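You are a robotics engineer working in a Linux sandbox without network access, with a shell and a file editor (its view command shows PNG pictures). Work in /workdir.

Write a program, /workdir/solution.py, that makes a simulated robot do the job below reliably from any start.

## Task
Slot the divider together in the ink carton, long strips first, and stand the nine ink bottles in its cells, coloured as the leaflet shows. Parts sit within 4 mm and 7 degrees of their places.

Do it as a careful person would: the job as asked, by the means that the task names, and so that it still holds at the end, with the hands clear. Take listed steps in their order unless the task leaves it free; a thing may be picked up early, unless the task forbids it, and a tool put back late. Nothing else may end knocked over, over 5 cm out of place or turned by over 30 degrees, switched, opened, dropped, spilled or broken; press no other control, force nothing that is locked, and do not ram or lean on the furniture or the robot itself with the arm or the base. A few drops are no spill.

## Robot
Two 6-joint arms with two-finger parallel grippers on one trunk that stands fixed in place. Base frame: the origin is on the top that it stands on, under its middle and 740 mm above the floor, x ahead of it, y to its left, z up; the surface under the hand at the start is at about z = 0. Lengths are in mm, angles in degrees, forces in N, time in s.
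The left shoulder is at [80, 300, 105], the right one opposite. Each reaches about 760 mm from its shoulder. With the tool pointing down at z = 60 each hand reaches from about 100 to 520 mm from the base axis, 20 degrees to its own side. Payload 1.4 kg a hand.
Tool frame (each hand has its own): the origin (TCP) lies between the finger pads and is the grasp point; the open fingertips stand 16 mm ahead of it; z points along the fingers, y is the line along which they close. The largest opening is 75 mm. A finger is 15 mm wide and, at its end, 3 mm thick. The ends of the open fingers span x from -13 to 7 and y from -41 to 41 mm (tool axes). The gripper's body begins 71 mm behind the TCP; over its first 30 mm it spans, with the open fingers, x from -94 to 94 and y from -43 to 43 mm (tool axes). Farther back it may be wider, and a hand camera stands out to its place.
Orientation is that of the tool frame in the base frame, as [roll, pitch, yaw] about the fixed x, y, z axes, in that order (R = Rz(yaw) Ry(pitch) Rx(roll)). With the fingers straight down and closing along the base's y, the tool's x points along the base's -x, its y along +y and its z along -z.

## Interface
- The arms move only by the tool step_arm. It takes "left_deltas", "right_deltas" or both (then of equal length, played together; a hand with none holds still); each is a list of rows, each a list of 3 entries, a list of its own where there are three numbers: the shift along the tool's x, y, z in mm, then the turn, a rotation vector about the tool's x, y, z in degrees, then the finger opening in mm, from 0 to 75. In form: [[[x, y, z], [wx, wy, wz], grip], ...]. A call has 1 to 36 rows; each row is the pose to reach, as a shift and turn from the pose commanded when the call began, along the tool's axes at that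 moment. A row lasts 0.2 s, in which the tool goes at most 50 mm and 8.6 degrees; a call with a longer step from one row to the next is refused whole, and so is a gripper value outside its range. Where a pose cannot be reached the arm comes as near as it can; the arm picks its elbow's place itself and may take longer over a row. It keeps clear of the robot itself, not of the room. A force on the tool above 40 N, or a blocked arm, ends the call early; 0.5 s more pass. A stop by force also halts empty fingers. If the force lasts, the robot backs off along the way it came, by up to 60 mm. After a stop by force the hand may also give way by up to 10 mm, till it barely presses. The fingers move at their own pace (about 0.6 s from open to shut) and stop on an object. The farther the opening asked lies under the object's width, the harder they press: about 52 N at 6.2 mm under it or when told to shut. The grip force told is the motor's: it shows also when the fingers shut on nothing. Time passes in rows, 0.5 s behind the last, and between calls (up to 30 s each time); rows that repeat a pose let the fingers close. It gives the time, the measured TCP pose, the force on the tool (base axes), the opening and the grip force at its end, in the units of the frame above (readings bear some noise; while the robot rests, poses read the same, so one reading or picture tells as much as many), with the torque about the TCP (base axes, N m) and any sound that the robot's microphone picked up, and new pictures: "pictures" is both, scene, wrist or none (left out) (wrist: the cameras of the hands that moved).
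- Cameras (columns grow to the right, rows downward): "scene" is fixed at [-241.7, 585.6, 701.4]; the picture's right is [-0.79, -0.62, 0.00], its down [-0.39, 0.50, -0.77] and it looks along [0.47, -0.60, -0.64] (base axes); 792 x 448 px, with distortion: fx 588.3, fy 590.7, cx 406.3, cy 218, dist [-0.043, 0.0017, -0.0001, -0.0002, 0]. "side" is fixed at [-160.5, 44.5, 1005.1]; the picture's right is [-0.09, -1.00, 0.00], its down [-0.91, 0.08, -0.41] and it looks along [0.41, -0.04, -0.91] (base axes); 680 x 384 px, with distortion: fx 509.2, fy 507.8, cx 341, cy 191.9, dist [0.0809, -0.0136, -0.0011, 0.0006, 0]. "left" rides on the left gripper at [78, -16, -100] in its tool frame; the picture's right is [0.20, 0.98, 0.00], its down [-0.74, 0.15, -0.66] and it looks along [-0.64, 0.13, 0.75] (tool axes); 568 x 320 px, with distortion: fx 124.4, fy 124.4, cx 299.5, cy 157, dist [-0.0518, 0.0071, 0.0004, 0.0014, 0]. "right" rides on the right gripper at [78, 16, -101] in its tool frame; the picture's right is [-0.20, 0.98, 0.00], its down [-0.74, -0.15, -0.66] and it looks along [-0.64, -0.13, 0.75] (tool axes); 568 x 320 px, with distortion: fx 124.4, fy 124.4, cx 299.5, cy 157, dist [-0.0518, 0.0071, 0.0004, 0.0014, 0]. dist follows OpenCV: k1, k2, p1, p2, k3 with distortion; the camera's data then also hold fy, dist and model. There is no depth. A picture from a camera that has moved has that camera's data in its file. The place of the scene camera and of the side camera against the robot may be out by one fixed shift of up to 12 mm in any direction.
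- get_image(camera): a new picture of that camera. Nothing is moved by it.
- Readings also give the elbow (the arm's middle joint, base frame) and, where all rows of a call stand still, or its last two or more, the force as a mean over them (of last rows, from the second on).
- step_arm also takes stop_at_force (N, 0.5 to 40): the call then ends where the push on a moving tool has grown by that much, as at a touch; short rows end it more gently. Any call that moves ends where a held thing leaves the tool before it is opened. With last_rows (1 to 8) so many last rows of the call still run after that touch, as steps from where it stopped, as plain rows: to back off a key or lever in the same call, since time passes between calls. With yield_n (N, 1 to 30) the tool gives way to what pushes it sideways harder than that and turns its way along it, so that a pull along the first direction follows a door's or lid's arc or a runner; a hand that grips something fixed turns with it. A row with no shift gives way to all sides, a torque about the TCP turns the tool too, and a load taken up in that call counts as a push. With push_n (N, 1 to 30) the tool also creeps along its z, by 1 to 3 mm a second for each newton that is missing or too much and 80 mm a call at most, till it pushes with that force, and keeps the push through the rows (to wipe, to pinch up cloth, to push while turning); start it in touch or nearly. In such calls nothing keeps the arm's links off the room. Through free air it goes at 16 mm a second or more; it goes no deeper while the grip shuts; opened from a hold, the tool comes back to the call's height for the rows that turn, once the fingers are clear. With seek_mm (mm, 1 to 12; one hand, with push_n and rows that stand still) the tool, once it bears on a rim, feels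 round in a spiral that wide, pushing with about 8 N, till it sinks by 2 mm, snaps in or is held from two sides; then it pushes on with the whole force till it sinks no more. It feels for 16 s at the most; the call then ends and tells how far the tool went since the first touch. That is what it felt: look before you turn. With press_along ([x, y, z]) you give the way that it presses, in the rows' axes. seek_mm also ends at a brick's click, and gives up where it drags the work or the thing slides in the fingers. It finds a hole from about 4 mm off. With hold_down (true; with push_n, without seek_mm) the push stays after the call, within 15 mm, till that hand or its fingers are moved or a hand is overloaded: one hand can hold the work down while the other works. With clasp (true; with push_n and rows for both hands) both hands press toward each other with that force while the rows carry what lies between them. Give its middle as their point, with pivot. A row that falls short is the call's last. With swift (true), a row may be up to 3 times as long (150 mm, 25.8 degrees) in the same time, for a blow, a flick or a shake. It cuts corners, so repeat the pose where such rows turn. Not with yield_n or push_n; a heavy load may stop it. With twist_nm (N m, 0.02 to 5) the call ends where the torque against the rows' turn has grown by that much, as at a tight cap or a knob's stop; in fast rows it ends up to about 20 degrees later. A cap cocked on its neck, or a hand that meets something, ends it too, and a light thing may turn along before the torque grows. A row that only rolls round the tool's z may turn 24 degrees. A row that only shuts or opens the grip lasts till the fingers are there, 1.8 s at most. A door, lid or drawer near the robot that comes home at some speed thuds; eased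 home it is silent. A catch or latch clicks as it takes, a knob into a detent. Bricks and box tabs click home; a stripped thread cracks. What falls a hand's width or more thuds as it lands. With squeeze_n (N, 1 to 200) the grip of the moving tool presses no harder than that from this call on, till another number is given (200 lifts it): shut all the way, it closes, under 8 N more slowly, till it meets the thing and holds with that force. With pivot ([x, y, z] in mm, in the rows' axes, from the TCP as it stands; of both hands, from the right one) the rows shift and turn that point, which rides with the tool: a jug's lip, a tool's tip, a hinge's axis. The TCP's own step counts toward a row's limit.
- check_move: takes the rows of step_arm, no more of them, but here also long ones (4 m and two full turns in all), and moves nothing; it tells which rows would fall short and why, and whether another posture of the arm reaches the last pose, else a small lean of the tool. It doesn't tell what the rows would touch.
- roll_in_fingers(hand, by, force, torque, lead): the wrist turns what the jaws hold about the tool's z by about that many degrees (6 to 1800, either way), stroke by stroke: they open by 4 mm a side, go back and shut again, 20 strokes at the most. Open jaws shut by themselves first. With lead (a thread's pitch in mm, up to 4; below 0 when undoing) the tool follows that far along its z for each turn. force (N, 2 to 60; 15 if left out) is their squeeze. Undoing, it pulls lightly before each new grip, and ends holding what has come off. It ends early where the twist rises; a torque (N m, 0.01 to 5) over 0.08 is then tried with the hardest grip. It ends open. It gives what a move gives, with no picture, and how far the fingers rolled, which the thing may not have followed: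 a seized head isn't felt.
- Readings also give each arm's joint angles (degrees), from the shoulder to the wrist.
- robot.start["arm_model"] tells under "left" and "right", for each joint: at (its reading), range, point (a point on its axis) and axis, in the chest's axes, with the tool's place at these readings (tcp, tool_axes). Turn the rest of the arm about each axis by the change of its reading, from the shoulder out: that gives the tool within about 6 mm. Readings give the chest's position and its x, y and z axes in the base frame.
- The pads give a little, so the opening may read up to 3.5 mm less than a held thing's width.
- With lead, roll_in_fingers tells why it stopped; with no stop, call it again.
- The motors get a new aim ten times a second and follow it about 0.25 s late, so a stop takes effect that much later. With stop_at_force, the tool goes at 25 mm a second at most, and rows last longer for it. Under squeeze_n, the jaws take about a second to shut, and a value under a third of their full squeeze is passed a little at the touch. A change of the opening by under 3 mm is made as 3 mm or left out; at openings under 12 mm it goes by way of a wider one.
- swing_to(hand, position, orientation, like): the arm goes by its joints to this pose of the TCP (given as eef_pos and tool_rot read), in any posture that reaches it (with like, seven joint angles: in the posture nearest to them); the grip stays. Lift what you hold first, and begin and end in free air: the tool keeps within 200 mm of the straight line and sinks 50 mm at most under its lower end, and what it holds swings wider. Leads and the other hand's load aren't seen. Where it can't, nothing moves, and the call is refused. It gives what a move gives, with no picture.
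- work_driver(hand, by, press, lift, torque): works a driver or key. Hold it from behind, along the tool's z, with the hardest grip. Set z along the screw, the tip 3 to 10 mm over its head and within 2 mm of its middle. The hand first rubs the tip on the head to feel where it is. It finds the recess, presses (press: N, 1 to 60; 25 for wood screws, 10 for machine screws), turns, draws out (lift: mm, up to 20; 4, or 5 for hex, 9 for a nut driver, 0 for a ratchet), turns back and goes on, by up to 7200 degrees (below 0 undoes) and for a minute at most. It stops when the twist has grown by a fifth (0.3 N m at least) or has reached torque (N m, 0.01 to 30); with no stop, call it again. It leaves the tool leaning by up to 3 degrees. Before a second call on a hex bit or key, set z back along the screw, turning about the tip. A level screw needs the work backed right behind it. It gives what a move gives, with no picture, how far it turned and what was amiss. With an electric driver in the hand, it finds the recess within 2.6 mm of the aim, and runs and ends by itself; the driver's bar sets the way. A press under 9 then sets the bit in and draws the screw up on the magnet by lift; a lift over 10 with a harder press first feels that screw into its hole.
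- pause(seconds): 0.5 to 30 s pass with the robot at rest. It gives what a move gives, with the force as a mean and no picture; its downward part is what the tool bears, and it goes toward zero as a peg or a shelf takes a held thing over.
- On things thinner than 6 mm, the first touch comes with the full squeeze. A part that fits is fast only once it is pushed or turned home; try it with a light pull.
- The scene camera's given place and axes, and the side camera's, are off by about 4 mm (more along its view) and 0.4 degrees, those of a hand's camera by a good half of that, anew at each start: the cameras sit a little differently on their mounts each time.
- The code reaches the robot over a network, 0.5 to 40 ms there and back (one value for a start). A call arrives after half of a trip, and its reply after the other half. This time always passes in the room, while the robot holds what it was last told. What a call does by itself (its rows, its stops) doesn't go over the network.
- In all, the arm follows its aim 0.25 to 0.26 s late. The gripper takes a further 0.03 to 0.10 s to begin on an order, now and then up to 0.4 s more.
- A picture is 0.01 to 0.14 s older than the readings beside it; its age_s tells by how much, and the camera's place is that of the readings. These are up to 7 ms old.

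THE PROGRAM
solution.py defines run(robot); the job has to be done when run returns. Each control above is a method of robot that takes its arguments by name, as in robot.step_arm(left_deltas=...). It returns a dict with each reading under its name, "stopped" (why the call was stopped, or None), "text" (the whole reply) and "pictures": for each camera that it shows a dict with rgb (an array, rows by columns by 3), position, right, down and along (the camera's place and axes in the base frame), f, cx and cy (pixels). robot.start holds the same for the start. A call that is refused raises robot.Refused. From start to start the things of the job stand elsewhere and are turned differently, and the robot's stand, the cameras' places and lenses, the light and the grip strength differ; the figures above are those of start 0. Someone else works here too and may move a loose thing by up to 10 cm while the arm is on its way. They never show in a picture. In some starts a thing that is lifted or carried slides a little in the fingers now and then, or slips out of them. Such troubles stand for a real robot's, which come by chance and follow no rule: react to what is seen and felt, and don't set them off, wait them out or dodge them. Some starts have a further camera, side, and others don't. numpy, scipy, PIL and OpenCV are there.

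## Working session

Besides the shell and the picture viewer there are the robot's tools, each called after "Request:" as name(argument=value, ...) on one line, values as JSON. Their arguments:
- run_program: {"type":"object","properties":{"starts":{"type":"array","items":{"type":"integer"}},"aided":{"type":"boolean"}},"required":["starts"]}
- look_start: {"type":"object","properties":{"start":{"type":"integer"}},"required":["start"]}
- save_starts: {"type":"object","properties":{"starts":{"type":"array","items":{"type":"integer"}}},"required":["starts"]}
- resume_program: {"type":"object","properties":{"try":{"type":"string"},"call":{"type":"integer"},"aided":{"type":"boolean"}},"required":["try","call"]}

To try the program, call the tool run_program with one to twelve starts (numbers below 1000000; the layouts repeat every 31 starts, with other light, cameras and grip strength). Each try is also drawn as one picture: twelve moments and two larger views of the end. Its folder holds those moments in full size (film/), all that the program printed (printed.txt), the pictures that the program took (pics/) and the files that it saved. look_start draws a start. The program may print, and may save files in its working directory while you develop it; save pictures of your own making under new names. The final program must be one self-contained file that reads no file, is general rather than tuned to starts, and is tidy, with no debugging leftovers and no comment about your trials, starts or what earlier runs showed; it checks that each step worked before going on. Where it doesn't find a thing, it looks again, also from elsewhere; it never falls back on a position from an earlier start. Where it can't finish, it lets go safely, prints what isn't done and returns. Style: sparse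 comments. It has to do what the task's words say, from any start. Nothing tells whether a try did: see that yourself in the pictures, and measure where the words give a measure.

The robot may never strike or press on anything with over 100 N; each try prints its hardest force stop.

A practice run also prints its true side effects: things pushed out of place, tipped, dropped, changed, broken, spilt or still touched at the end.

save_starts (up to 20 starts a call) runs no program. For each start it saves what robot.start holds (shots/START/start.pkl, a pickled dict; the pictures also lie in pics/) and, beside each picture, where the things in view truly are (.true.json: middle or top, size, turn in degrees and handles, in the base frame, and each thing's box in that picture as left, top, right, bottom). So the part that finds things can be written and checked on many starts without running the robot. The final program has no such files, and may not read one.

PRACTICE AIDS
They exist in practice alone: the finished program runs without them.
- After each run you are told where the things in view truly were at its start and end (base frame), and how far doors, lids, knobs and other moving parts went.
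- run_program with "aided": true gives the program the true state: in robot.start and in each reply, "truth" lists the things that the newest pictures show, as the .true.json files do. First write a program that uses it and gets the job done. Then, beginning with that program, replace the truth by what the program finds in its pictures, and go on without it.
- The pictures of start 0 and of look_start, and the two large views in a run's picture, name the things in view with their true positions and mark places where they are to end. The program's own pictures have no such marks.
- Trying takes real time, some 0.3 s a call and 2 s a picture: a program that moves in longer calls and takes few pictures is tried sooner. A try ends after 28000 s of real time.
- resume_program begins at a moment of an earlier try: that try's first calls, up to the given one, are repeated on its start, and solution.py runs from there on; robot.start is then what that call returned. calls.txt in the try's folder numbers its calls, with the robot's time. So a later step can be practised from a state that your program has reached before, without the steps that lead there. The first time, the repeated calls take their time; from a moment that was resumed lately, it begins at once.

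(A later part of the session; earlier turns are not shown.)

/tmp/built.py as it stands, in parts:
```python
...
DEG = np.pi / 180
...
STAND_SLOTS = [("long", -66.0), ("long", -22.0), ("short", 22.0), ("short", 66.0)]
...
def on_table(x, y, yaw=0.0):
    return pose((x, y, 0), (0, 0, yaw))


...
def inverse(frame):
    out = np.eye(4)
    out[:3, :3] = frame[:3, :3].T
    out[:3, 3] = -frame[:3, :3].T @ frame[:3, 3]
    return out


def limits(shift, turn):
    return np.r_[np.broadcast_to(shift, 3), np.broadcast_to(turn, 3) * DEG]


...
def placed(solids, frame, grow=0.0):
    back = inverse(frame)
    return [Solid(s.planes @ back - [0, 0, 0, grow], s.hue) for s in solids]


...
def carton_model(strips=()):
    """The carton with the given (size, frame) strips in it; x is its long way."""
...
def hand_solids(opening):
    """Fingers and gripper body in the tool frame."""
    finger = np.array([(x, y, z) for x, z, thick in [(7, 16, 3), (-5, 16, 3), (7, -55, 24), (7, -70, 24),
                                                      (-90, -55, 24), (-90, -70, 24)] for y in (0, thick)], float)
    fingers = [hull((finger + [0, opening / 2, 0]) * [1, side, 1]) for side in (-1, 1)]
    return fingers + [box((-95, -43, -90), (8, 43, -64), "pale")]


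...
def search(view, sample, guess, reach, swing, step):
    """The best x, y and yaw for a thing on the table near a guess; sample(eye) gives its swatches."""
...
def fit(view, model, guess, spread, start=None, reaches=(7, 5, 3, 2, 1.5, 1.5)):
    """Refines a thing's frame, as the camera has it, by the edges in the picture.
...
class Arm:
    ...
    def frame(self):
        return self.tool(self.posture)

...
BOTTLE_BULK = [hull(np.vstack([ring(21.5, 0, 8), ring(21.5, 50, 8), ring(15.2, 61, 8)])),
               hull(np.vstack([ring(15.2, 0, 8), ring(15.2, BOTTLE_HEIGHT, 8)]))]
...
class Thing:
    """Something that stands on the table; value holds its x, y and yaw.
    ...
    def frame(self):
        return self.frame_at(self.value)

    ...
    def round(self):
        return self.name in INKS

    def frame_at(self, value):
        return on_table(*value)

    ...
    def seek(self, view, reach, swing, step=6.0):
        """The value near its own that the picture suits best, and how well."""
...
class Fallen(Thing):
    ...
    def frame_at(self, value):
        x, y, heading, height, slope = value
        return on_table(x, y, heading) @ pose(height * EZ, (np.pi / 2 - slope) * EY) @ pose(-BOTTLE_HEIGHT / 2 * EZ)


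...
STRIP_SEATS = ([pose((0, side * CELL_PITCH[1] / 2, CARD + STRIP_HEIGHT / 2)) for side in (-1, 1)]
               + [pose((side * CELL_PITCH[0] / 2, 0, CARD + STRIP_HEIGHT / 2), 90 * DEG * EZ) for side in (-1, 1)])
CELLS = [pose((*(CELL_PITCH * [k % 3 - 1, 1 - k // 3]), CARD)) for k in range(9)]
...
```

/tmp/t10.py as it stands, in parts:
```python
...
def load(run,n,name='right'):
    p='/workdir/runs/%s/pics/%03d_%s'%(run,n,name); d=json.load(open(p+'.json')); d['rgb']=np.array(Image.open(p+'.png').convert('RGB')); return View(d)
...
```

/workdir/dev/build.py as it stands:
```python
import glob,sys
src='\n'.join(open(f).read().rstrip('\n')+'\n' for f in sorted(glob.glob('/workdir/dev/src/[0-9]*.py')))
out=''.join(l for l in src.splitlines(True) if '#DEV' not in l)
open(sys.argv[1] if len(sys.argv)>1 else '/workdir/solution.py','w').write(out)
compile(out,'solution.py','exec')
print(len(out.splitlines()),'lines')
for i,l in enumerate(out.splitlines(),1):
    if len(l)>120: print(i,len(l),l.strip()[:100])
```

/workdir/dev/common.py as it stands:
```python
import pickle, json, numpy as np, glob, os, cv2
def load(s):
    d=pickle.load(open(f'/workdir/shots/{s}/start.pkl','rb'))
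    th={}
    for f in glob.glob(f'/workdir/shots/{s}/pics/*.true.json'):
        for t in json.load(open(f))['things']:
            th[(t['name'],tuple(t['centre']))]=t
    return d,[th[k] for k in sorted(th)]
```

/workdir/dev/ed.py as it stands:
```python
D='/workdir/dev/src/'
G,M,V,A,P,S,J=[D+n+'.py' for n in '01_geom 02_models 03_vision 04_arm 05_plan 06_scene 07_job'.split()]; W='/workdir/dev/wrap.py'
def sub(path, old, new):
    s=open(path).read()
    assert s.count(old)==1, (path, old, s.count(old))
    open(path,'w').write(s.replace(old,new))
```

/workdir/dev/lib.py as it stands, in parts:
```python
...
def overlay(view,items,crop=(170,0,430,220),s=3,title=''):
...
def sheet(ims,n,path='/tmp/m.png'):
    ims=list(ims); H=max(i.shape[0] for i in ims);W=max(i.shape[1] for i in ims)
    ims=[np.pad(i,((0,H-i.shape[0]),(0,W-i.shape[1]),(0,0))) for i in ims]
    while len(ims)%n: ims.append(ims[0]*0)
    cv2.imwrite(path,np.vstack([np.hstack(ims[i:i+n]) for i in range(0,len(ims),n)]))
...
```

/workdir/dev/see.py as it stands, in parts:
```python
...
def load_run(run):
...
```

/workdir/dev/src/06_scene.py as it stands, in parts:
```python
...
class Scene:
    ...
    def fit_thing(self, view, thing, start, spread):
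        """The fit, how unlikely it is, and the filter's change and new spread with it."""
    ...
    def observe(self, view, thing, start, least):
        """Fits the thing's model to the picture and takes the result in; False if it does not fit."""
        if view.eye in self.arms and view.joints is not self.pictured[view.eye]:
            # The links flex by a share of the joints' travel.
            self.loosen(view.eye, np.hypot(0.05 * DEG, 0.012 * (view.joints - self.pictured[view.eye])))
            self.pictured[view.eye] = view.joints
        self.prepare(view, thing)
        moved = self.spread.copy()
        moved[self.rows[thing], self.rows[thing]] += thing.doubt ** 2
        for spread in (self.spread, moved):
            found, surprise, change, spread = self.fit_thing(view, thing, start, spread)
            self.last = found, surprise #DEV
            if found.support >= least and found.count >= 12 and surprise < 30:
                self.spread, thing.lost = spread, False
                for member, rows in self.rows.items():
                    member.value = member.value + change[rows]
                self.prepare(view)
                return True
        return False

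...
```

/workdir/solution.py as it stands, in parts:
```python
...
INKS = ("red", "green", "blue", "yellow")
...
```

```bash
cd /workdir/dev; cat > /tmp/q1.py <<'EOF'
from see import *
views,fits=load_run('046_start409')
S=pickle.load(open('/workdir/runs/046_start409/states.pkl','rb'))
for s in S: print(s[0],s[1],s[2]['bottles'],[(n,np.round(v,1)) for n,v,_ in s[2]['things'] if n=='carton'])
for n in range(132,156): print(n,views[n].name,views[n].frame[:3,3].round())
strips=[(size,seat) for (size,_),seat in zip(STAND_SLOTS,STRIP_SEATS)]
m=carton_model(strips); C=on_table(321.5,187.1,-93.3*DEG)
ims=[]
for n in range(132,141):
    v=views[n]; v.in_front=[]
    ims.append(overlay(v,[(m,inverse(v.frame)@C)],(0,0,568,320) if v.name in('left','right') else (100,50,668,370),1.1,str(n)))
sheet(ims,3)
EOF
PYTHONPATH=.:$PYTHONPATH python /tmp/q1.py; cat src/03_vision.py
```

```text
8 18 0 [('carton', array([320.4, 184.3,  -1.6]))]
20 54 0 [('carton', array([320.1, 180.7,  -1.6]))]
33 88 0 [('carton', array([321. , 186.1,  -1.6]))]
46 123 0 [('carton', array([323.6, 184.7,  -1.6]))]
57 156 0 [('carton', array([318.7, 186.8,  -1.6]))]
59 162 0 [('carton', array([318.2, 186. ,  -1.6]))]
70 193 1 [('carton', array([320. , 186.8,  -1.6]))]
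81 224 2 [('carton', array([320.1, 184.8,  -1.6]))]
92 260 3 [('carton', array([322.5, 186.1,  -1.6]))]
103 302 4 [('carton', array([322.4, 186.3,  -1.6]))]
114 336 5 [('carton', array([322.2, 185.7,  -1.6]))]
127 376 6 [('carton', array([321.5, 187.1,  -1.6]))]
142 425 6 [('carton', array([302.8, 255.9,  -1.3]))]
166 497 7 [('carton', array([320.2, 186. ,  -1.6]))]
179 541 8 [('carton', array([319.8, 185.8,  -1.6]))]
132 right [212. 119. 186.]
133 scene [-211. -325.  854.]
134 side [-110.  366. 1344.]
135 left [139. 318. 252.]
136 right [ 140. -318.  254.]
137 left [124. 251. 253.]
138 left [ 71. 221. 252.]
139 right [ 126. -252.  255.]
140 right [  70. -217.  253.]
141 right [ 239. -188.  195.]
142 right [ 242. -188.  198.]
143 left [286. -40. 212.]
144 left [284. -40. 138.]
145 left [285. -40. 121.]
146 left [285. -36. 122.]
147 left [183. 183. 220.]
148 scene [-212. -326.  853.]
149 side [-110.  368. 1342.]
150 left [137. 318. 252.]
151 right [ 139. -317.  254.]
152 left [122. 252. 253.]
153 left [ 72. 219. 251.]
154 right [ 127. -251.  255.]
155 right [  71. -220.  254.]

# ---------------------------------------------------------------- vision

# Hues as log(R/G) and log(B/G).
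HUES = {"table": (-0.38, -0.10), "card": (0.14, -0.26), "pale": (-0.03, 0.0), "line": (-0.5, 0.6),
        "red": (1.2, 0.0), "green": (-0.95, -0.47), "blue": (-0.62, 0.68), "yellow": (0.14, -1.4)}
LUMA = np.array([0.299, 0.587, 0.114])
CHROMA = np.array([[1.0, -0.2], [-1.0, -0.2], [0.0, 0.4]])
Fit = namedtuple("Fit", "frame information support count")


class View:
    """One picture with its lens, its given place and how well each pixel matches each hue."""

    def __init__(self, picture):
        self.rgb = np.asarray(picture["rgb"], np.float32)
        self.focal = np.array([picture["f"], picture.get("fy", picture["f"])])
        self.centre = np.array([picture["cx"], picture["cy"]]) - 0.5
        self.dist = np.asarray(picture.get("dist", np.zeros(5)), float)
        self.frame = np.eye(4)
        axes = np.array([picture["right"], picture["down"], picture["along"]]).T
        self.frame[:3, :3], self.frame[:3, 3] = Rotation.from_matrix(axes).as_matrix(), picture["position"]
        self.in_front = []
        self._maps = {}
        logs = np.log(cv2.GaussianBlur(self.rgb, (0, 0), 0.8) + 4)
        chroma = logs[..., [0, 2]] - logs[..., [1]]
        # The table's hue tells the camera's colour cast, which trades red against blue but leaves green nearly alone.
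        off, self.cast, self.level = chroma - HUES["table"], np.zeros(2), np.median(logs)
        table = (abs(off @ [1, 1]) < 0.22) & (abs(off @ [1, -1]) < 0.9)
        for _ in range(2):
            if table.mean() > 0.02:
                self.cast, self.level = np.median(off[table], 0), np.median(logs[table])
                table = np.linalg.norm(off - self.cast, axis=-1) < 0.17
        self.chroma, self.light = (chroma - self.cast).astype(np.float32), logs.mean(-1)

    def match(self, hue):
        if hue not in self._maps:
            self._maps[hue] = np.clip(self._match(hue), 0, 1).astype(np.float32)
        return self._maps[hue]

    def _match(self, hue):
        a, b = self.chroma[..., 0], self.chroma[..., 1]
        if hue.startswith("not "):
            return 1 - self.match(hue[4:])
        if hue == "line":
            return (b - a + 0.3) / 0.4
        if hue == "paper":
            return self.match("pale") * np.clip((self.light - self.level) / 0.35, 0, 1)
        if hue == "print":
            return 1 - self.match("paper") - self.match("table")
        if hue == "ink":
            return np.max([self.match(ink) for ink in INKS], 0)
        aim = np.array(HUES[hue])
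        if hue in INKS:
            base = np.array(HUES["table" if hue == "green" else "card" if hue == "yellow" else "pale"])
            way = aim - base
            along = ((a - base[0]) * way[0] + (b - base[1]) * way[1]) / (way @ way)
            across = abs((a - base[0]) * way[1] - (b - base[1]) * way[0]) / (way @ way)
            return np.clip((along - 0.25) / 0.3, 0, 1) * np.clip(2 - across / np.maximum(0.28 * along, 0.01), 0, 1)
        if hue == "card":
            a, b = a - np.clip(a - aim[0], 0, 0.15), b - np.clip(b - aim[1], -0.25, 0)
        return 1.7 - np.hypot(a - aim[0], b - aim[1]) / 0.13

    def project(self, points):
        """Pixels of points given in the camera's frame; far off for those that it cannot see."""
        depth = points[..., 2]
        x, y = points[..., 0] / np.maximum(depth, 1e-3), points[..., 1] / np.maximum(depth, 1e-3)
        k1, k2, p1, p2, k3 = self.dist
        limit = 1.5 * np.sum((np.array(self.rgb.shape[1::-1]) * 0.6 / self.focal) ** 2)
        r = np.minimum(x * x + y * y, limit)
        gain = 1 + r * (k1 + r * (k2 + r * k3))
        pixels = np.stack([x * gain + 2 * p1 * x * y + p2 * (r + 2 * x * x),
                           y * gain + p1 * (r + 2 * y * y) + 2 * p2 * x * y], -1) * self.focal + self.centre
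        return np.where((r < limit)[..., None], pixels, -1e4)

    def inside(self, pixels, margin=0):
        height, width = self.rgb.shape[:2]
        return ((pixels >= margin) & (pixels <= np.array([width, height]) - 1 - margin)).all(-1)

    def read(self, image, pixels):
        flat = pixels.reshape(-1, 2).astype(np.float32)
        padded = np.zeros((-(-len(flat) // 1024) * 1024 + 1024, 2), np.float32)
        padded[:len(flat)] = flat
        out = cv2.remap(image, padded.reshape(-1, 1024, 2), None, cv2.INTER_LINEAR)
        return out.reshape((-1,) + image.shape[2:])[:len(flat)].reshape(pixels.shape[:-1] + image.shape[2:])

    def visible(self, points):
        """Whether points in the camera's frame are in the picture and clear of known things in front."""
        return self.inside(self.project(points), 1) & (cast(np.zeros(3), points, self.in_front)[0] > 1)


def swatches(model, eye, fineness=18):
    """Points on and just round a model as the eye sees it, grouped by the hue that they should show."""
    anchors = model.edges(eye).points
    middle = (anchors.min(0) + anchors.max(0)) / 2
    radius = np.linalg.norm(anchors - middle, axis=1).max() * 1.15 + 10
    forward = unit(middle - eye)
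    across = unit(np.cross(forward, [0.6, 0.8, 0.0] if abs(forward[2]) > 0.9 else EZ))
    steps = grid(*[np.linspace(-radius, radius, 2 * fineness)] * 2)
    rays = middle - eye + steps[:, :1] * across + steps[:, 1:] * np.cross(forward, across)
    length, which, _ = cast(eye, rays, model.solids)
    halo = cast(eye, rays, placed(model.solids, np.eye(4), 10.0))[0]
    rim = (which < 0) & np.isfinite(halo)
    groups = {"not " + model.solids[0].hue: eye + rays[rim] * halo[rim, None]}
    hues = np.array([s.hue for s in model.solids] + [""])[which]
    for hue in sorted(set(hues) - {""}):
        groups[hue] = eye + rays[hues == hue] * length[hues == hue, None]
    stripes = anchors[model.edges(eye).kinds == STRIPE]
    stripes = stripes[cast(eye, stripes - eye, model.solids)[0] > 0.995]
    if len(stripes) > 20:
        groups["line"] = stripes[::2]
    return groups


def scores(view, groups, frame, shifts):
    """Mean match of the groups for each shift along the table; hidden points count as unsure."""
    to_camera = inverse(view.frame)
    moves = (np.c_[shifts, np.zeros(len(shifts))] @ to_camera[:3, :3].T).astype(np.float32)
    total, weight = np.zeros(len(shifts)), 0.0
    for hue, points in groups.items():
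        points = apply(to_camera @ frame, points).astype(np.float32)
        share = 0.4 if hue in ("line", "pale") else 1.0
        clear = cast(np.zeros(3), points, view.in_front)[0] > 1
        pixels = view.project(points[clear] + moves[:, None])
        inside = view.inside(pixels)
        unsure = 0.3 * (len(points) - inside.sum(1)) + 1e-3
        matched = (view.read(view.match(hue), pixels) * inside).sum(1)
        total += share * (matched + 0.4 * unsure) / (inside.sum(1) + unsure)
        weight += share
    return total / weight


def search(view, sample, guess, reach, swing, step):
    """The best x, y and yaw for a thing on the table near a guess; sample(eye) gives its swatches."""
    (x, y, yaw), best, turn = guess, 0.0, 10 * DEG
    for _ in range(3):
        count = np.ceil(np.broadcast_to(reach, 2) / step)
        shifts = grid(*[np.arange(-n, n + 1) * step for n in count])
        options = []
        for angle in yaw + np.arange(-round(swing / turn), round(swing / turn) + 1) * turn:
            trial = on_table(x, y, angle)
            score = scores(view, sample(apply(inverse(trial), view.frame[:3, 3])), trial, shifts)
            options.append((score.max(), angle, *(shifts[score.argmax()] + [x, y])))
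        best, yaw, x, y = max(options)
        reach, step, swing, turn = step * 1.2, step / 2.5, min(swing, turn * 0.8), turn / 2.5
    return np.array([x, y, yaw]), best


def blobs(view, hue, z, size, least, most):
    """Places over the table, at height z, where a hue fills a patch of the given size."""
    xs, ys = np.arange(-120, 740, 5.0), np.arange(-860, 620, 5.0)
    points = np.c_[grid(xs, ys), np.full(len(xs) * len(ys), z)]
    plan = view.read(view.match(hue), view.project(apply(inverse(view.frame), points))).reshape(len(xs), len(ys))
    plan = cv2.GaussianBlur(plan, (0, 0), size / 15)
    peaks = np.flatnonzero((plan == maximum_filter(plan, int(size / 5) + 3)) & (plan > least))
    return points[peaks[np.argsort(-plan.flat[peaks])[:most]], :2]


Marks = namedtuple("Marks", "points pixels normals strides kinds hues scales")


def sort_edges(view, model, frame):
    """The model's edge points that show, each with its kind and its normal in the picture.

    An outline parts its owner's hue from another one, and its normal points away from the owner.
    """
    eye = inverse(frame)[:3, 3]
    points, tangents, spans, kinds, owners = model.edges(eye)
    seen = apply(frame, points)
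    pixels = view.project(seen)
    sideways = unit(np.cross(points - eye, tangents))
    along = view.project(apply(frame, points + tangents)) - pixels
    normals = unit(along)[:, ::-1] * [-1, 1]
    scale = np.sum((view.project(apply(frame, points + sideways)) - pixels) * normals, -1)
    scale = np.where(abs(scale) < 1e-3, 1e-3, scale)
    probes = points[:, None] + (sideways / scale[:, None])[:, None] * np.array([-2.2, -0.5, 0.5, 2.2])[:, None]
    which = cast(eye, probes - eye, model.solids)[1]
    names = np.array([s.hue for s in model.solids] + [""])
    hues, own = names[owners], names[which] == names[owners][:, None]
    outline = (own[:, 1] != own[:, 2]) & (own[:, 0] == own[:, 1]) & (own[:, 2] == own[:, 3])
    keep = np.choose(kinds, [outline, own.all(1), np.linalg.norm(along, axis=1) > 0.45,
                             (which == owners[:, None]).all(1)])
    keep &= (cast(eye, points - eye, model.solids)[0] > 0.992) & view.visible(seen) & view.inside(pixels, 3)
    normals = np.where(((kinds == BRINK) | own[:, 2])[:, None], -normals, normals)
    strides = unit(along) * np.clip(np.linalg.norm(along, axis=1) * spans, 1.0, 11.0)[:, None]
    return Marks(*[a[keep] for a in (points, pixels, normals, strides, kinds, hues, abs(scale))])


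def find_edges(view, marks, reach):
    """How far along its normal each edge truly lies, in pixels, and the weight of that finding."""
    steps = np.arange(-reach - 5, reach + 5.01, 0.5)
    ramp = np.linspace(-1, 1, 15)
    trend = np.linalg.qr(np.vander(ramp, 3))[0]
    places = (marks.pixels[:, None, None] + steps[:, None, None] * marks.normals[:, None, None]
              + ramp[:, None] * marks.strides[:, None, None])
    patch = view.read(view.rgb, places) / np.exp(view.level)
    response, gate = np.zeros((len(places), len(steps))), np.ones((len(places), len(steps)))

    def smoothed(values, sigma, shift=0.0):
        kernel = np.exp(-0.5 * ((steps[:, None] + shift - steps) / sigma) ** 2)
        return np.einsum("ts,ns...->nt...", kernel / kernel.sum(1, keepdims=True), values)

    # The cameras blur colour more than brightness, so each edge is placed by one of the two alone.
    light, tint = patch @ LUMA, patch.mean(2) @ CHROMA
    darkening = -np.gradient(smoothed(light.mean(2), 0.5), 0.5, axis=1)
    way = unit(smoothed(tint, 1.0, 3.0) - smoothed(tint, 1.0, -3.0))
    change = np.sum(np.gradient(smoothed(tint, 1.0), 0.5, axis=1) * way, -1)
    for hue in set(marks.hues):
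        rows = np.flatnonzero((marks.hues == hue) & (marks.kinds <= BRINK))
        if not len(rows):
            continue
        match = view.read(view.match(hue), places[rows]).mean(2) if hue else np.ones((len(rows), len(steps)))
        inner, outer = smoothed(match, 0.7, -2.5), smoothed(match, 0.7, 2.5)
        outline = marks.kinds[rows, None] == OUTLINE
        response[rows] = np.where(outline & (hue != "pale"), change[rows] / 0.04, darkening[rows] / 0.09)
        gate[rows] = np.clip(np.where(outline, inner - outer, smoothed(match, 0.7, 1.0)) * 2.5, 0, 1)
    rows = marks.kinds == STRIPE
    blue = patch[rows].mean(2) @ [-1, 0, 1]
    response[rows] = (smoothed(blue, 0.7) - np.maximum(smoothed(blue, 0.7, -3), smoothed(blue, 0.7, 3)) * (reach > 3)
                      - smoothed(blue, 3.0) * (reach <= 3)) / 0.2
    for row in np.flatnonzero(marks.kinds == FLUTES):
        shades = np.log(light[row] + 0.25)
        ripple = (shades - shades @ trend @ trend.T).var(1)
        energy = np.sqrt(smoothed(ripple[None], max(marks.scales[row] * 1.2, 0.8))[0])
        response[row] = (energy - np.percentile(energy, 25)) / 0.07
    window = np.exp(-0.5 * (steps / (1.5 * reach)) ** 2) * (abs(steps) <= reach)
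    peak, rows = (response * gate * window).argmax(1).clip(3, len(steps) - 4), np.arange(len(places))
    strength = (response * gate)[rows, peak]
    peak += np.stack([response[rows, peak + k] for k in range(-2, 3)]).argmax(0) - 2
    left, top, right = (response[rows, peak + k] for k in (-1, 0, 1))
    offsets = steps[peak] + 0.25 * np.clip((left - right) / np.minimum(left + right - 2 * top, -1e-6), -2, 2)
    found = (strength > 0.22) & (top >= np.maximum(left, right)) & (abs(offsets) < reach)
    return offsets, np.clip(strength, 0, 1) ** 2 * found * np.array([1.0, 1.0, 0.5, 2.0])[marks.kinds]


def fit(view, model, guess, spread, start=None, reaches=(7, 5, 3, 2, 1.5, 1.5)):
    """Refines a thing's frame, as the camera has it, by the edges in the picture.

    spread is the covariance of the guess, in the thing's axes.
    """
    prior, frame = np.linalg.inv(spread), guess if start is None else start
    information, support, count = np.zeros((6, 6)), 0.0, 0
    probe = np.diag([0.1] * 3 + [0.001] * 3)
    for reach in reaches:
        marks = sort_edges(view, model, frame)
        if len(marks.points) < 8:
            return Fit(frame, np.zeros((6, 6)), 0.0, 0)
        offsets, weights = find_edges(view, marks, reach)
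        slopes = np.stack([np.sum((view.project(apply(nudged(frame, d), marks.points)) - marks.pixels)
                                  * marks.normals, -1) / d.sum() for d in probe], -1)
        step, away = np.zeros(6), between(guess, frame)
        for tolerance in np.array([3, 2, 1.5, 1, 1, 1]) * max(reach / 4, 0.5):
            trust = weights / (1 + ((offsets - slopes @ step) / tolerance) ** 2) ** 2 / max(reach / 3, 0.5) ** 2
            information = slopes.T @ (slopes * trust[:, None])
            step = np.linalg.solve(information + prior, slopes.T @ (trust * offsets) - prior @ away)
        frame = nudged(frame, step)
        good = (weights > 0) & (abs(offsets - slopes @ step) < 0.8)
        support, count = np.average(good, weights=np.array([1.0, 0.001, 0.3, 1.0])[marks.kinds]), int(good.sum())
    return Fit(frame, information, support, count)


def shades(view, points):
    """Brightness along rows of points in the camera's frame, less its slow changes."""
    light = np.log(view.read(view.rgb @ LUMA.astype(np.float32), view.project(points.astype(np.float32))) + 4)
    return light - gaussian_filter1d(light, 4.0)


def top_edge(length, across):
    along = np.arange(1.0, length - 1, 0.8) - length / 2
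    return grid(across, along, [STRIP_HEIGHT / 2])[:, [1, 0, 2]].reshape(len(across), -1, 3)


def zigzag(view, length, frame):
    """How clearly a strip's fluted top edge shows within a few mm of the frame, and how far to its side."""
    across = np.arange(-6.0, 6.1, 0.5)
    points = top_edge(length, across)
    seen = apply(frame, points)
    pixels = view.project(seen[12])
    clear = view.visible(seen[12] * 0.99) & (np.linalg.norm(np.gradient(pixels, axis=0), axis=1) > 0.36)
    if clear.sum() < 30:
        return 0.0, 0.0
    light = shades(view, seen)
    ripple = (light[4:] - light[:-4]) * clear
    wave = ripple * np.exp(2j * np.pi * points[0, :, 0] / FLUTE_PITCH)
    tuned = (2 * abs(gaussian_filter1d(wave, 10.0)) ** 2 / gaussian_filter1d(clear + 1e-6, 10.0))[:, clear].sum(1)
    shares = tuned / (gaussian_filter1d(ripple ** 2, 10.0)[:, clear] + 0.002).sum(1)
    return shares[3:-3].max(), across[2:-2][gaussian_filter1d(tuned * shares, 0.7).argmax()]


class Flutes:
    """The pattern on a held strip's top edge; it tells how the strip has slid between the fingers."""

    def __init__(self, view, kind, frame):
        points = top_edge(kind.span, [-1.3, 0, 1.3])
        self.points = points[:, view.visible(apply(frame, points[1]))]
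        self.pattern = shades(view, apply(frame, self.points))

    def patterns(self, view, frames, clear):
        seen = np.einsum("nij,rkj->nrki", frames[:, :3, :3], self.points) + frames[:, None, None, :3, 3]
        return unit((shades(view, seen) * clear).reshape(len(frames), -1))

    def find(self, view, frame, pinch):
        """The strip's frame near a guess, turning about the pinch point, and how well the pattern matches there."""
        clear = view.visible(apply(frame, self.points[1]))
        pattern, best = unit((self.pattern * clear).ravel()), np.array([0, -4.5, 0])
        # A short stretch of the pattern matches in many places, so it takes more to be believed.
        doubt = max(0.02, 1.2 / max(clear.sum(), 1))
        for step, counts in [(1.0, (7, 8, 16)), (0.25, (4, 4, 4))]:
            moves = best + grid(*[np.arange(-n, n + 1) for n in counts]) * step * [1.0, 1.5, 1.5]
            frames = np.tile(np.eye(4), (len(moves), 1, 1))
            frames[:, :3, :3] = Rotation.from_rotvec(moves[:, 2:] * DEG * EY).as_matrix()
            frames[:, :3, 3] = pinch + moves[:, :1] * EX + moves[:, 1:2] * EZ - frames[:, :3, :3] @ pinch
            frames = frame @ frames
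            batches = np.array_split(frames, len(frames) // 300 + 1)
            match = np.concatenate([self.patterns(view, batch, clear) @ pattern for batch in batches])
            k = (match - doubt * np.sqrt(np.linalg.norm(moves, axis=1))).argmax()
            best = moves[k]
        return frames[k], match[k]


class Outline:
    """A held bottle's outline; it tells how the bottle has slid between the fingers."""

    def __init__(self, view, kind, frame):
        self.model = kind.model
        spread = np.diag(limits((2, 1, 2), (0.7, 0.7, 0.01)) ** 2)
        found = fit(view, self.model, frame, spread, reaches=(3, 2, 1.5, 1.5))
        # The outline tells the distance poorly, so that is partly kept as it was before the grasp.
        before, after = (apply(each, BOTTLE_HEIGHT / 2 * EZ) for each in (frame, found.frame))
        self.offset = pose(0.6 * unit(before) * (unit(before) @ (before - after)) * (found.support > 0.55))

    def find(self, view, frame, pinch):
        pivot = np.r_[np.cross(pinch, EY), EY] * 3 * DEG
        spread = np.diag(limits((0.5, 0.4, 2.5), (0.3, 0.1, 0.01)) ** 2) + np.outer(pivot, pivot)
        guess = inverse(self.offset) @ frame
        found = fit(view, self.model, guess, spread)
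        if found.support < 0.75:
            starts = [guess @ pose(pinch, turn * DEG * EY) @ pose(-pinch - slide * EZ)
                      for slide in (0, 7, 14) for turn in (0, -11, 11) if slide or turn]
            other = max((fit(view, self.model, start, spread) for start in starts), key=lambda each: each.count)
            if other.support > 0.7 and other.count > max(25, 1.3 * found.count):
                found = other
        return self.offset @ found.frame, found.support * (found.count >= 12)


def on_sheet(right, up):
    """Points of the leaflet; its origin is the middle of its lower edge, and x points behind it."""
    right, up = grid(np.atleast_1d(right), np.atleast_1d(up)).T
    return np.c_[up * np.sin(SHEET_LEAN), -right, up * np.cos(SHEET_LEAN)]


def leaflet_swatches(eye):
    rows = np.arange(20, 250, 32)
    return {"paper": np.vstack([on_sheet(np.arange(-200, 201, 25), [5, 13]), on_sheet([-204, 205], rows),
                                on_sheet([-100, 0, 101], rows[:6])]),
            "print": np.vstack([on_sheet([-160, -145, -55, -40, 45, 60], [55, 75, 170, 190]),
                                on_sheet([140, 155], [165, 185])]),
            "ink": CHART,
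            "table": on_sheet(np.arange(-200, 201, 25), 0) - 8 * EX}


def read_chart(view, frame):
    """The inks of the leaflet's view from above, row by row from the top left, and how clear they are."""
    shifts = on_sheet(*[np.arange(-16, 17, 2)] * 2)
    points = CHART[:, None] + on_sheet([-4, 0, 4], [-4, 0, 4])
    pixels = view.project(apply(inverse(view.frame) @ frame, shifts[:, None, None] + points))
    matches = np.stack([view.read(view.match(ink), pixels).mean(-1) for ink in INKS], -1)
    ranked = np.sort(matches, -1)
    margins = ranked[..., -1] - ranked[..., -2]
    best = (margins.mean(1) + margins.min(1)).argmax()
    return tuple(INKS[k] for k in matches[best].argmax(1)), margins[best].min()


CHART = np.vstack([on_sheet(150 + 29.5 * np.array([-1, 0, 1]), 70 + 26.5 * row) for row in (1, 0, -1)])
```

View /tmp/m.png

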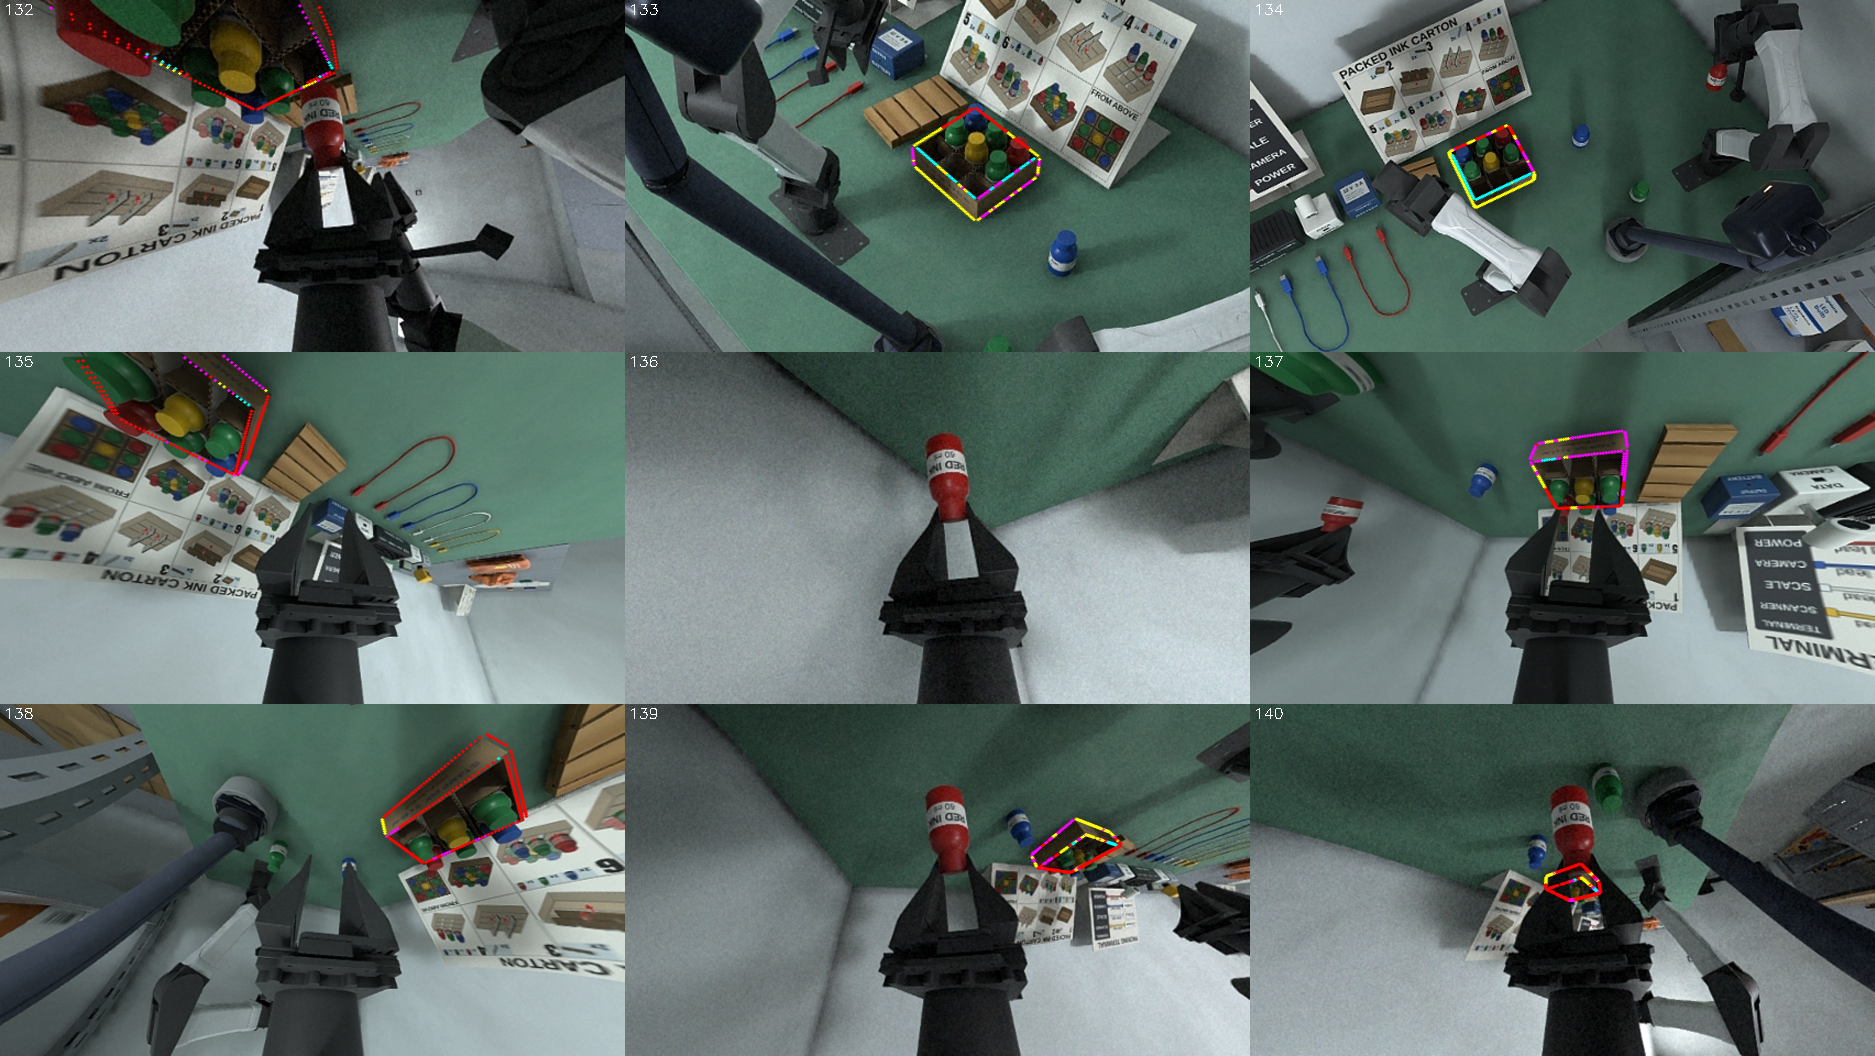

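```bash
cd /workdir/dev; cat ptest.py | head -60; cat > /tmp/q2.py <<'EOF'
from see import *
views,fits=load_run('046_start409')
S=pickle.load(open('/workdir/runs/046_start409/states.pkl','rb'))
st=[s for s in S if s[0]==127][0][2]
strips=[(size,seat) for (size,_),seat in zip(STAND_SLOTS,STRIP_SEATS)]
chart='blue green red green yellow green'.split()
for n in range(132,141):
    v=views[n]
    t=Thing('carton',carton_model(strips),[321.5,187.1,-93.3*DEG])
    for ink,cell in zip(chart,CELLS): t.contents+=[s._replace(hue=ink) for s in placed(BOTTLE_BULK,cell)]
    hand=[]
    if v.name in('left','right'):
        mount=st['arms'][v.name=='right'][1]
        hand=placed(hand_solids(26 if v.name=='right' else 75),inverse(mount),2.0)
    v.in_front=hand+placed(placed(t.contents,t.frame,1.5),inverse(v.frame))
    for reach in (0,25,60,120):
        start,score=t.seek(v,reach,reach/3*DEG) if reach else (t.value,1.0)
        out=[]
        for sp in (limits((3,3,3),(1,1,1)),limits((60,60,3),(1,1,15))):
            f=fit(v,t.model,inverse(v.frame)@t.frame,np.diag(sp**2),inverse(v.frame)@t.frame_at(start))
            out.append('sup %.2f n %d at %s'%(f.support,f.count,(v.frame@f.frame)[:2,3].round()))
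        print(n,v.name,reach,(start*[1,1,1/DEG]).round(),'%.2f'%score,*out,sep=' | ')
EOF
PYTHONPATH=.:$PYTHONPATH python /tmp/q2.py
```

```text
from lib import *
from common import load
import types,time,sys,pickle
leaf=pickle.load(open('leaf.pkl','rb'))
def setup(s):
    d,t=load(s); job=Job(types.SimpleNamespace(start=d)); sc=job.scene
    c=[x for x in t if x['name']=='ink carton'][0]; sc.carton=Thing('carton',carton_model(),(*c['centre'][:2],c['yaw']*DEG))
    L=[x for x in t if 'long' in x['name']]; Sh=[x for x in t if 'short' in x['name']]
    a=np.mean([x['centre'] for x in L],0); b=np.mean([x['centre'] for x in Sh],0)
    sc.stand=Thing('stand',stand_model(range(4)),(*((a+b)/2)[:2],np.arctan2(*(b-a)[1::-1])-np.pi/2))
    sc.things=[sc.carton,sc.stand]+[Thing(k:=x['name'].split()[0],BOTTLES[k],(*x['centre'][:2],0)) for x in t if 'bottle' in x['name']]
    sc.leaflet=leaf[s%31][0]; job.chart='blue green red green yellow green red green blue'.split()
    return job
def desc(p): return '%s%2.0f%s/%.1f'%(p.arm.name[0],np.degrees(np.arccos(-p.carried[2,2])),'*' if p.place.entry.angle>14*DEG else '',p.cost)
if __name__=='__main__':
  for s in map(int,sys.argv[1:]):
    job=setup(s); sc=job.scene; t0=time.time(); row=[]
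    for (size,_),seat in zip(STAND_SLOTS,STRIP_SEATS):
        try: p=job.choose(Strip(size),seat); row.append(desc(p)); job.arm=p.arm
        except Failed: row.append('NONE')
        job.slots.pop(0); sc.stand.model=stand_model(job.slots); job.strips.append((size,seat)); sc.carton.model=carton_model(job.strips)
    for ink,cell in zip(job.chart,CELLS):
        try: p=job.choose(Bottle(ink),cell); row.append(desc(p)); job.arm=p.arm; sc.things.remove(p.part.holder)
        except Failed: row.append('NONE')
        sc.carton.contents+=placed(BOTTLE_BULK,cell)
    if 'NONE' in row or max(float(r.split('/')[1]) for r in row)>6: print(s,' '.join(row),'%.0fs'%(time.time()-t0),flush=True)
def restore(run,k):
    s=int(run.split('start')[1]); st=pickle.load(open('/workdir/runs/'+run+'/states.pkl','rb'))[k][2]
    job=setup(s%31); sc=job.scene
    for a,(v,m,j,p) in zip(sc.arms,st['arms']): a.value,a.mount,a.joints,a.play=v,m,j,p
    sc.things=[]
    for name,v,score in st['things']:
        t={'carton':sc.carton,'stand':sc.stand}.get(name) or (standing(name,v[:2]) if len(v)==3 else Fallen(name,v[:2],*v[2:])); t.value=v; t.score=score; sc.things.append(t)
    sc.leaflet=st['leaflet']; job.slots=st['slots']; sc.stand.model=stand_model(job.slots)
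    job.strips=[(s,f) for (s,_),f in zip(STAND_SLOTS,STRIP_SEATS)][:st['strips']]; sc.carton.model=carton_model(job.strips)
    for c,ink in zip(CELLS[:st['bottles']],job.chart): sc.carton.contents+=[x._replace(hue=ink) for x in placed(BOTTLE_BULK,c)]
    return job
132 | right | 0 | [322. 187. -93.] | 1.00 | sup 0.60 n 44 at [318. 187.] | sup 0.60 n 44 at [317. 186.]
132 | right | 25 | [324. 195. -91.] | 0.57 | sup 0.60 n 44 at [318. 187.] | sup 0.59 n 46 at [317. 189.]
132 | right | 60 | [334. 205. -81.] | 0.57 | sup 0.60 n 44 at [318. 187.] | sup 0.61 n 46 at [318. 186.]
132 | right | 120 | [332. 214. -56.] | 0.58 | sup 0.60 n 44 at [318. 187.] | sup 0.10 n 16 at [334. 212.]
133 | scene | 0 | [322. 187. -93.] | 1.00 | sup 0.92 n 164 at [322. 186.] | sup 0.91 n 163 at [322. 185.]
133 | scene | 25 | [ 320.  182. -102.] | 0.73 | sup 0.92 n 164 at [322. 186.] | sup 0.91 n 163 at [322. 185.]
133 | scene | 60 | [ 320.  182. -102.] | 0.73 | sup 0.92 n 164 at [322. 186.] | sup 0.91 n 163 at [322. 185.]
133 | scene | 120 | [ 320.  182. -102.] | 0.73 | sup 0.92 n 164 at [322. 186.] | sup 0.91 n 163 at [322. 185.]
134 | side | 0 | [322. 187. -93.] | 1.00 | sup 0.86 n 183 at [321. 187.] | sup 0.86 n 182 at [321. 187.]
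134 | side | 25 | [323. 185. -93.] | 0.66 | sup 0.86 n 183 at [321. 187.] | sup 0.86 n 182 at [321. 187.]
134 | side | 60 | [323. 185. -93.] | 0.66 | sup 0.86 n 183 at [321. 187.] | sup 0.86 n 182 at [321. 187.]
134 | side | 120 | [323. 185. -93.] | 0.66 | sup 0.86 n 183 at [321. 187.] | sup 0.86 n 182 at [321. 187.]
135 | left | 0 | [322. 187. -93.] | 1.00 | sup 0.98 n 102 at [321. 190.] | sup 0.98 n 102 at [321. 190.]
135 | left | 25 | [321. 190. -93.] | 0.76 | sup 0.98 n 102 at [321. 190.] | sup 0.98 n 102 at [321. 190.]
135 | left | 60 | [321. 190. -93.] | 0.76 | sup 0.98 n 102 at [321. 190.] | sup 0.98 n 102 at [321. 190.]
135 | left | 120 | [321. 190. -93.] | 0.76 | sup 0.98 n 102 at [321. 190.] | sup 0.98 n 102 at [321. 190.]
136 | right | 0 | [322. 187. -93.] | 1.00 | sup 0.00 n 0 at [322. 187.] | sup 0.00 n 0 at [322. 187.]
136 | right | 25 | [281. 147. -72.] | 0.40 | sup 0.00 n 0 at [281. 147.] | sup 0.00 n 0 at [281. 147.]
136 | right | 60 | [251. 117. -66.] | 0.40 | sup 0.00 n 0 at [251. 117.] | sup 0.00 n 0 at [251. 117.]
136 | right | 120 | [449.  85. -69.] | 0.52 | sup 0.00 n 0 at [291. 125.] | sup 0.00 n 0 at [291. 125.]
137 | left | 0 | [322. 187. -93.] | 1.00 | sup 0.81 n 131 at [323. 189.] | sup 0.81 n 131 at [323. 189.]
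137 | left | 25 | [325. 188. -93.] | 0.83 | sup 0.81 n 131 at [323. 189.] | sup 0.81 n 131 at [323. 189.]
137 | left | 60 | [325. 188. -93.] | 0.83 | sup 0.81 n 131 at [323. 189.] | sup 0.81 n 131 at [323. 189.]
137 | left | 120 | [325. 188. -93.] | 0.83 | sup 0.81 n 131 at [323. 189.] | sup 0.81 n 131 at [323. 189.]
138 | left | 0 | [322. 187. -93.] | 1.00 | sup 0.86 n 153 at [324. 184.] | sup 0.86 n 153 at [324. 184.]
138 | left | 25 | [327. 183. -96.] | 0.84 | sup 0.86 n 153 at [324. 184.] | sup 0.86 n 153 at [324. 184.]
138 | left | 60 | [327. 183. -96.] | 0.84 | sup 0.86 n 153 at [324. 184.] | sup 0.86 n 153 at [324. 184.]
138 | left | 120 | [327. 183. -96.] | 0.84 | sup 0.86 n 153 at [324. 184.] | sup 0.86 n 153 at [324. 184.]
139 | right | 0 | [322. 187. -93.] | 1.00 | sup 0.73 n 126 at [321. 184.] | sup 0.73 n 126 at [320. 181.]
139 | right | 25 | [322. 186. -95.] | 0.73 | sup 0.73 n 126 at [321. 184.] | sup 0.73 n 126 at [320. 181.]
139 | right | 60 | [322. 186. -95.] | 0.73 | sup 0.73 n 126 at [321. 184.] | sup 0.73 n 126 at [320. 181.]
139 | right | 120 | [322. 186. -95.] | 0.73 | sup 0.73 n 126 at [321. 184.] | sup 0.73 n 126 at [320. 181.]
140 | right | 0 | [322. 187. -93.] | 1.00 | sup 0.25 n 15 at [321. 188.] | sup 0.66 n 29 at [316. 249.]
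140 | right | 25 | [316. 215. -85.] | 0.53 | sup 0.25 n 15 at [321. 188.] | sup 0.70 n 28 at [316. 248.]
140 | right | 60 | [305. 246. -90.] | 0.59 | sup 0.25 n 15 at [321. 188.] | sup 0.68 n 31 at [309. 249.]
140 | right | 120 | [305. 246. -90.] | 0.59 | sup 0.25 n 15 at [321. 188.] | sup 0.68 n 31 at [309. 249.]
```

```bash
cd /workdir; cat > /tmp/q3.py <<'EOF'
import glob,re,numpy as np
rows={'carton':[], 'stand':[]}
for f in sorted(glob.glob('/workdir/runs/0[34]*/trace.txt')):
    for l in open(f):
        m=re.search(r'pic (\d+) (carton|stand) out ([\d.]+) sup ([\d.]+) n (\d+) surp (\d+)',l)
        if m: rows[m[2]].append((float(m[3]),float(m[4]),int(m[5]),f.split('/')[3],m[1]))
for k,r in rows.items():
    n=np.array([x[2] for x in r]); o=np.array([x[0] for x in r])
    print(k,len(r),'count pct',np.percentile(n,[0,0.1,1,5,50]),'big',(o>8).sum(),np.percentile(n[o>8],[0,1,5,50]))
    print([x for x in r if x[2]<45 and x[0]>3][:30])
    print([x for x in r if x[0]>20][:40])
EOF
python /tmp/q3.py; grep -h "SURVEY" runs/04*/trace.txt | wc -l; grep -c "no longer there" runs/04*/trace.txt | grep -v ":0"
```

```text
carton 7687 count pct [  0.   0.  21.  52. 139.] big 28 [ 36.    37.35  42.4  100.5 ]
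[(8.4, 0.96, 41, '031_start233', '206'), (10.9, 0.84, 36, '031_start233', '218'), (3.2, 0.64, 41, '032_start242', '227'), (3.4, 0.9, 13, '032_start242', '230'), (6.4, 0.79, 43, '041_start496', '208')]
[]
stand 770 count pct [ 56.     68.304  98.    119.45  175.5  ] big 4 [136.   138.46 148.3  232.5 ]
[]
[]
34
runs/041_start461/trace.txt:1
runs/041_start478/trace.txt:4
runs/041_start496/trace.txt:1
runs/046_start409/trace.txt:2
```

```bash
cd /workdir/dev; cat > /tmp/e1.py <<'EOF'
from ed import *
sub(S,"""        for spread in (self.spread, moved):
            found, surprise, change, spread = self.fit_thing(view, thing, start, spread)
""","""        # A few edges of a large thing fit in many places, so it takes more of them to tell that it has moved.
        for spread, fewest in ((self.spread, 12), (moved, 12 if thing.name in INKS else 36)):
            found, surprise, change, spread = self.fit_thing(view, thing, start, spread)
""")
sub(S,"found.support >= least and found.count >= 12 and surprise < 30","found.support >= least and found.count >= fewest and surprise < 30")
EOF
PYTHONPATH=.:$PYTHONPATH python /tmp/e1.py; python build.py; diff src/06_scene.py src_bak12/06_scene.py; cp ../solution.py /workdir/dev/final_v3.py; grep -c "" ../solution.py; grep -n "import " ../solution.py
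```

```text
2128 lines
182,183c182
<         # A few edges of a large thing fit in many places, so it takes more of them to tell that it has moved.
<         for spread, fewest in ((self.spread, 12), (moved, 12 if thing.name in INKS else 36)):
---
>         for spread in (self.spread, moved):
186c185
<             if found.support >= least and found.count >= fewest and surprise < 30:
---
>             if found.support >= least and found.count >= 12 and surprise < 30:
2128
6:import contextlib
7:import functools
8:import itertools
9:from collections import Counter, namedtuple
11:import cv2
12:import numpy as np
13:from scipy.ndimage import distance_transform_edt, gaussian_filter1d, maximum_filter
14:from scipy.spatial import ConvexHull
15:from scipy.spatial.transform import Rotation
```

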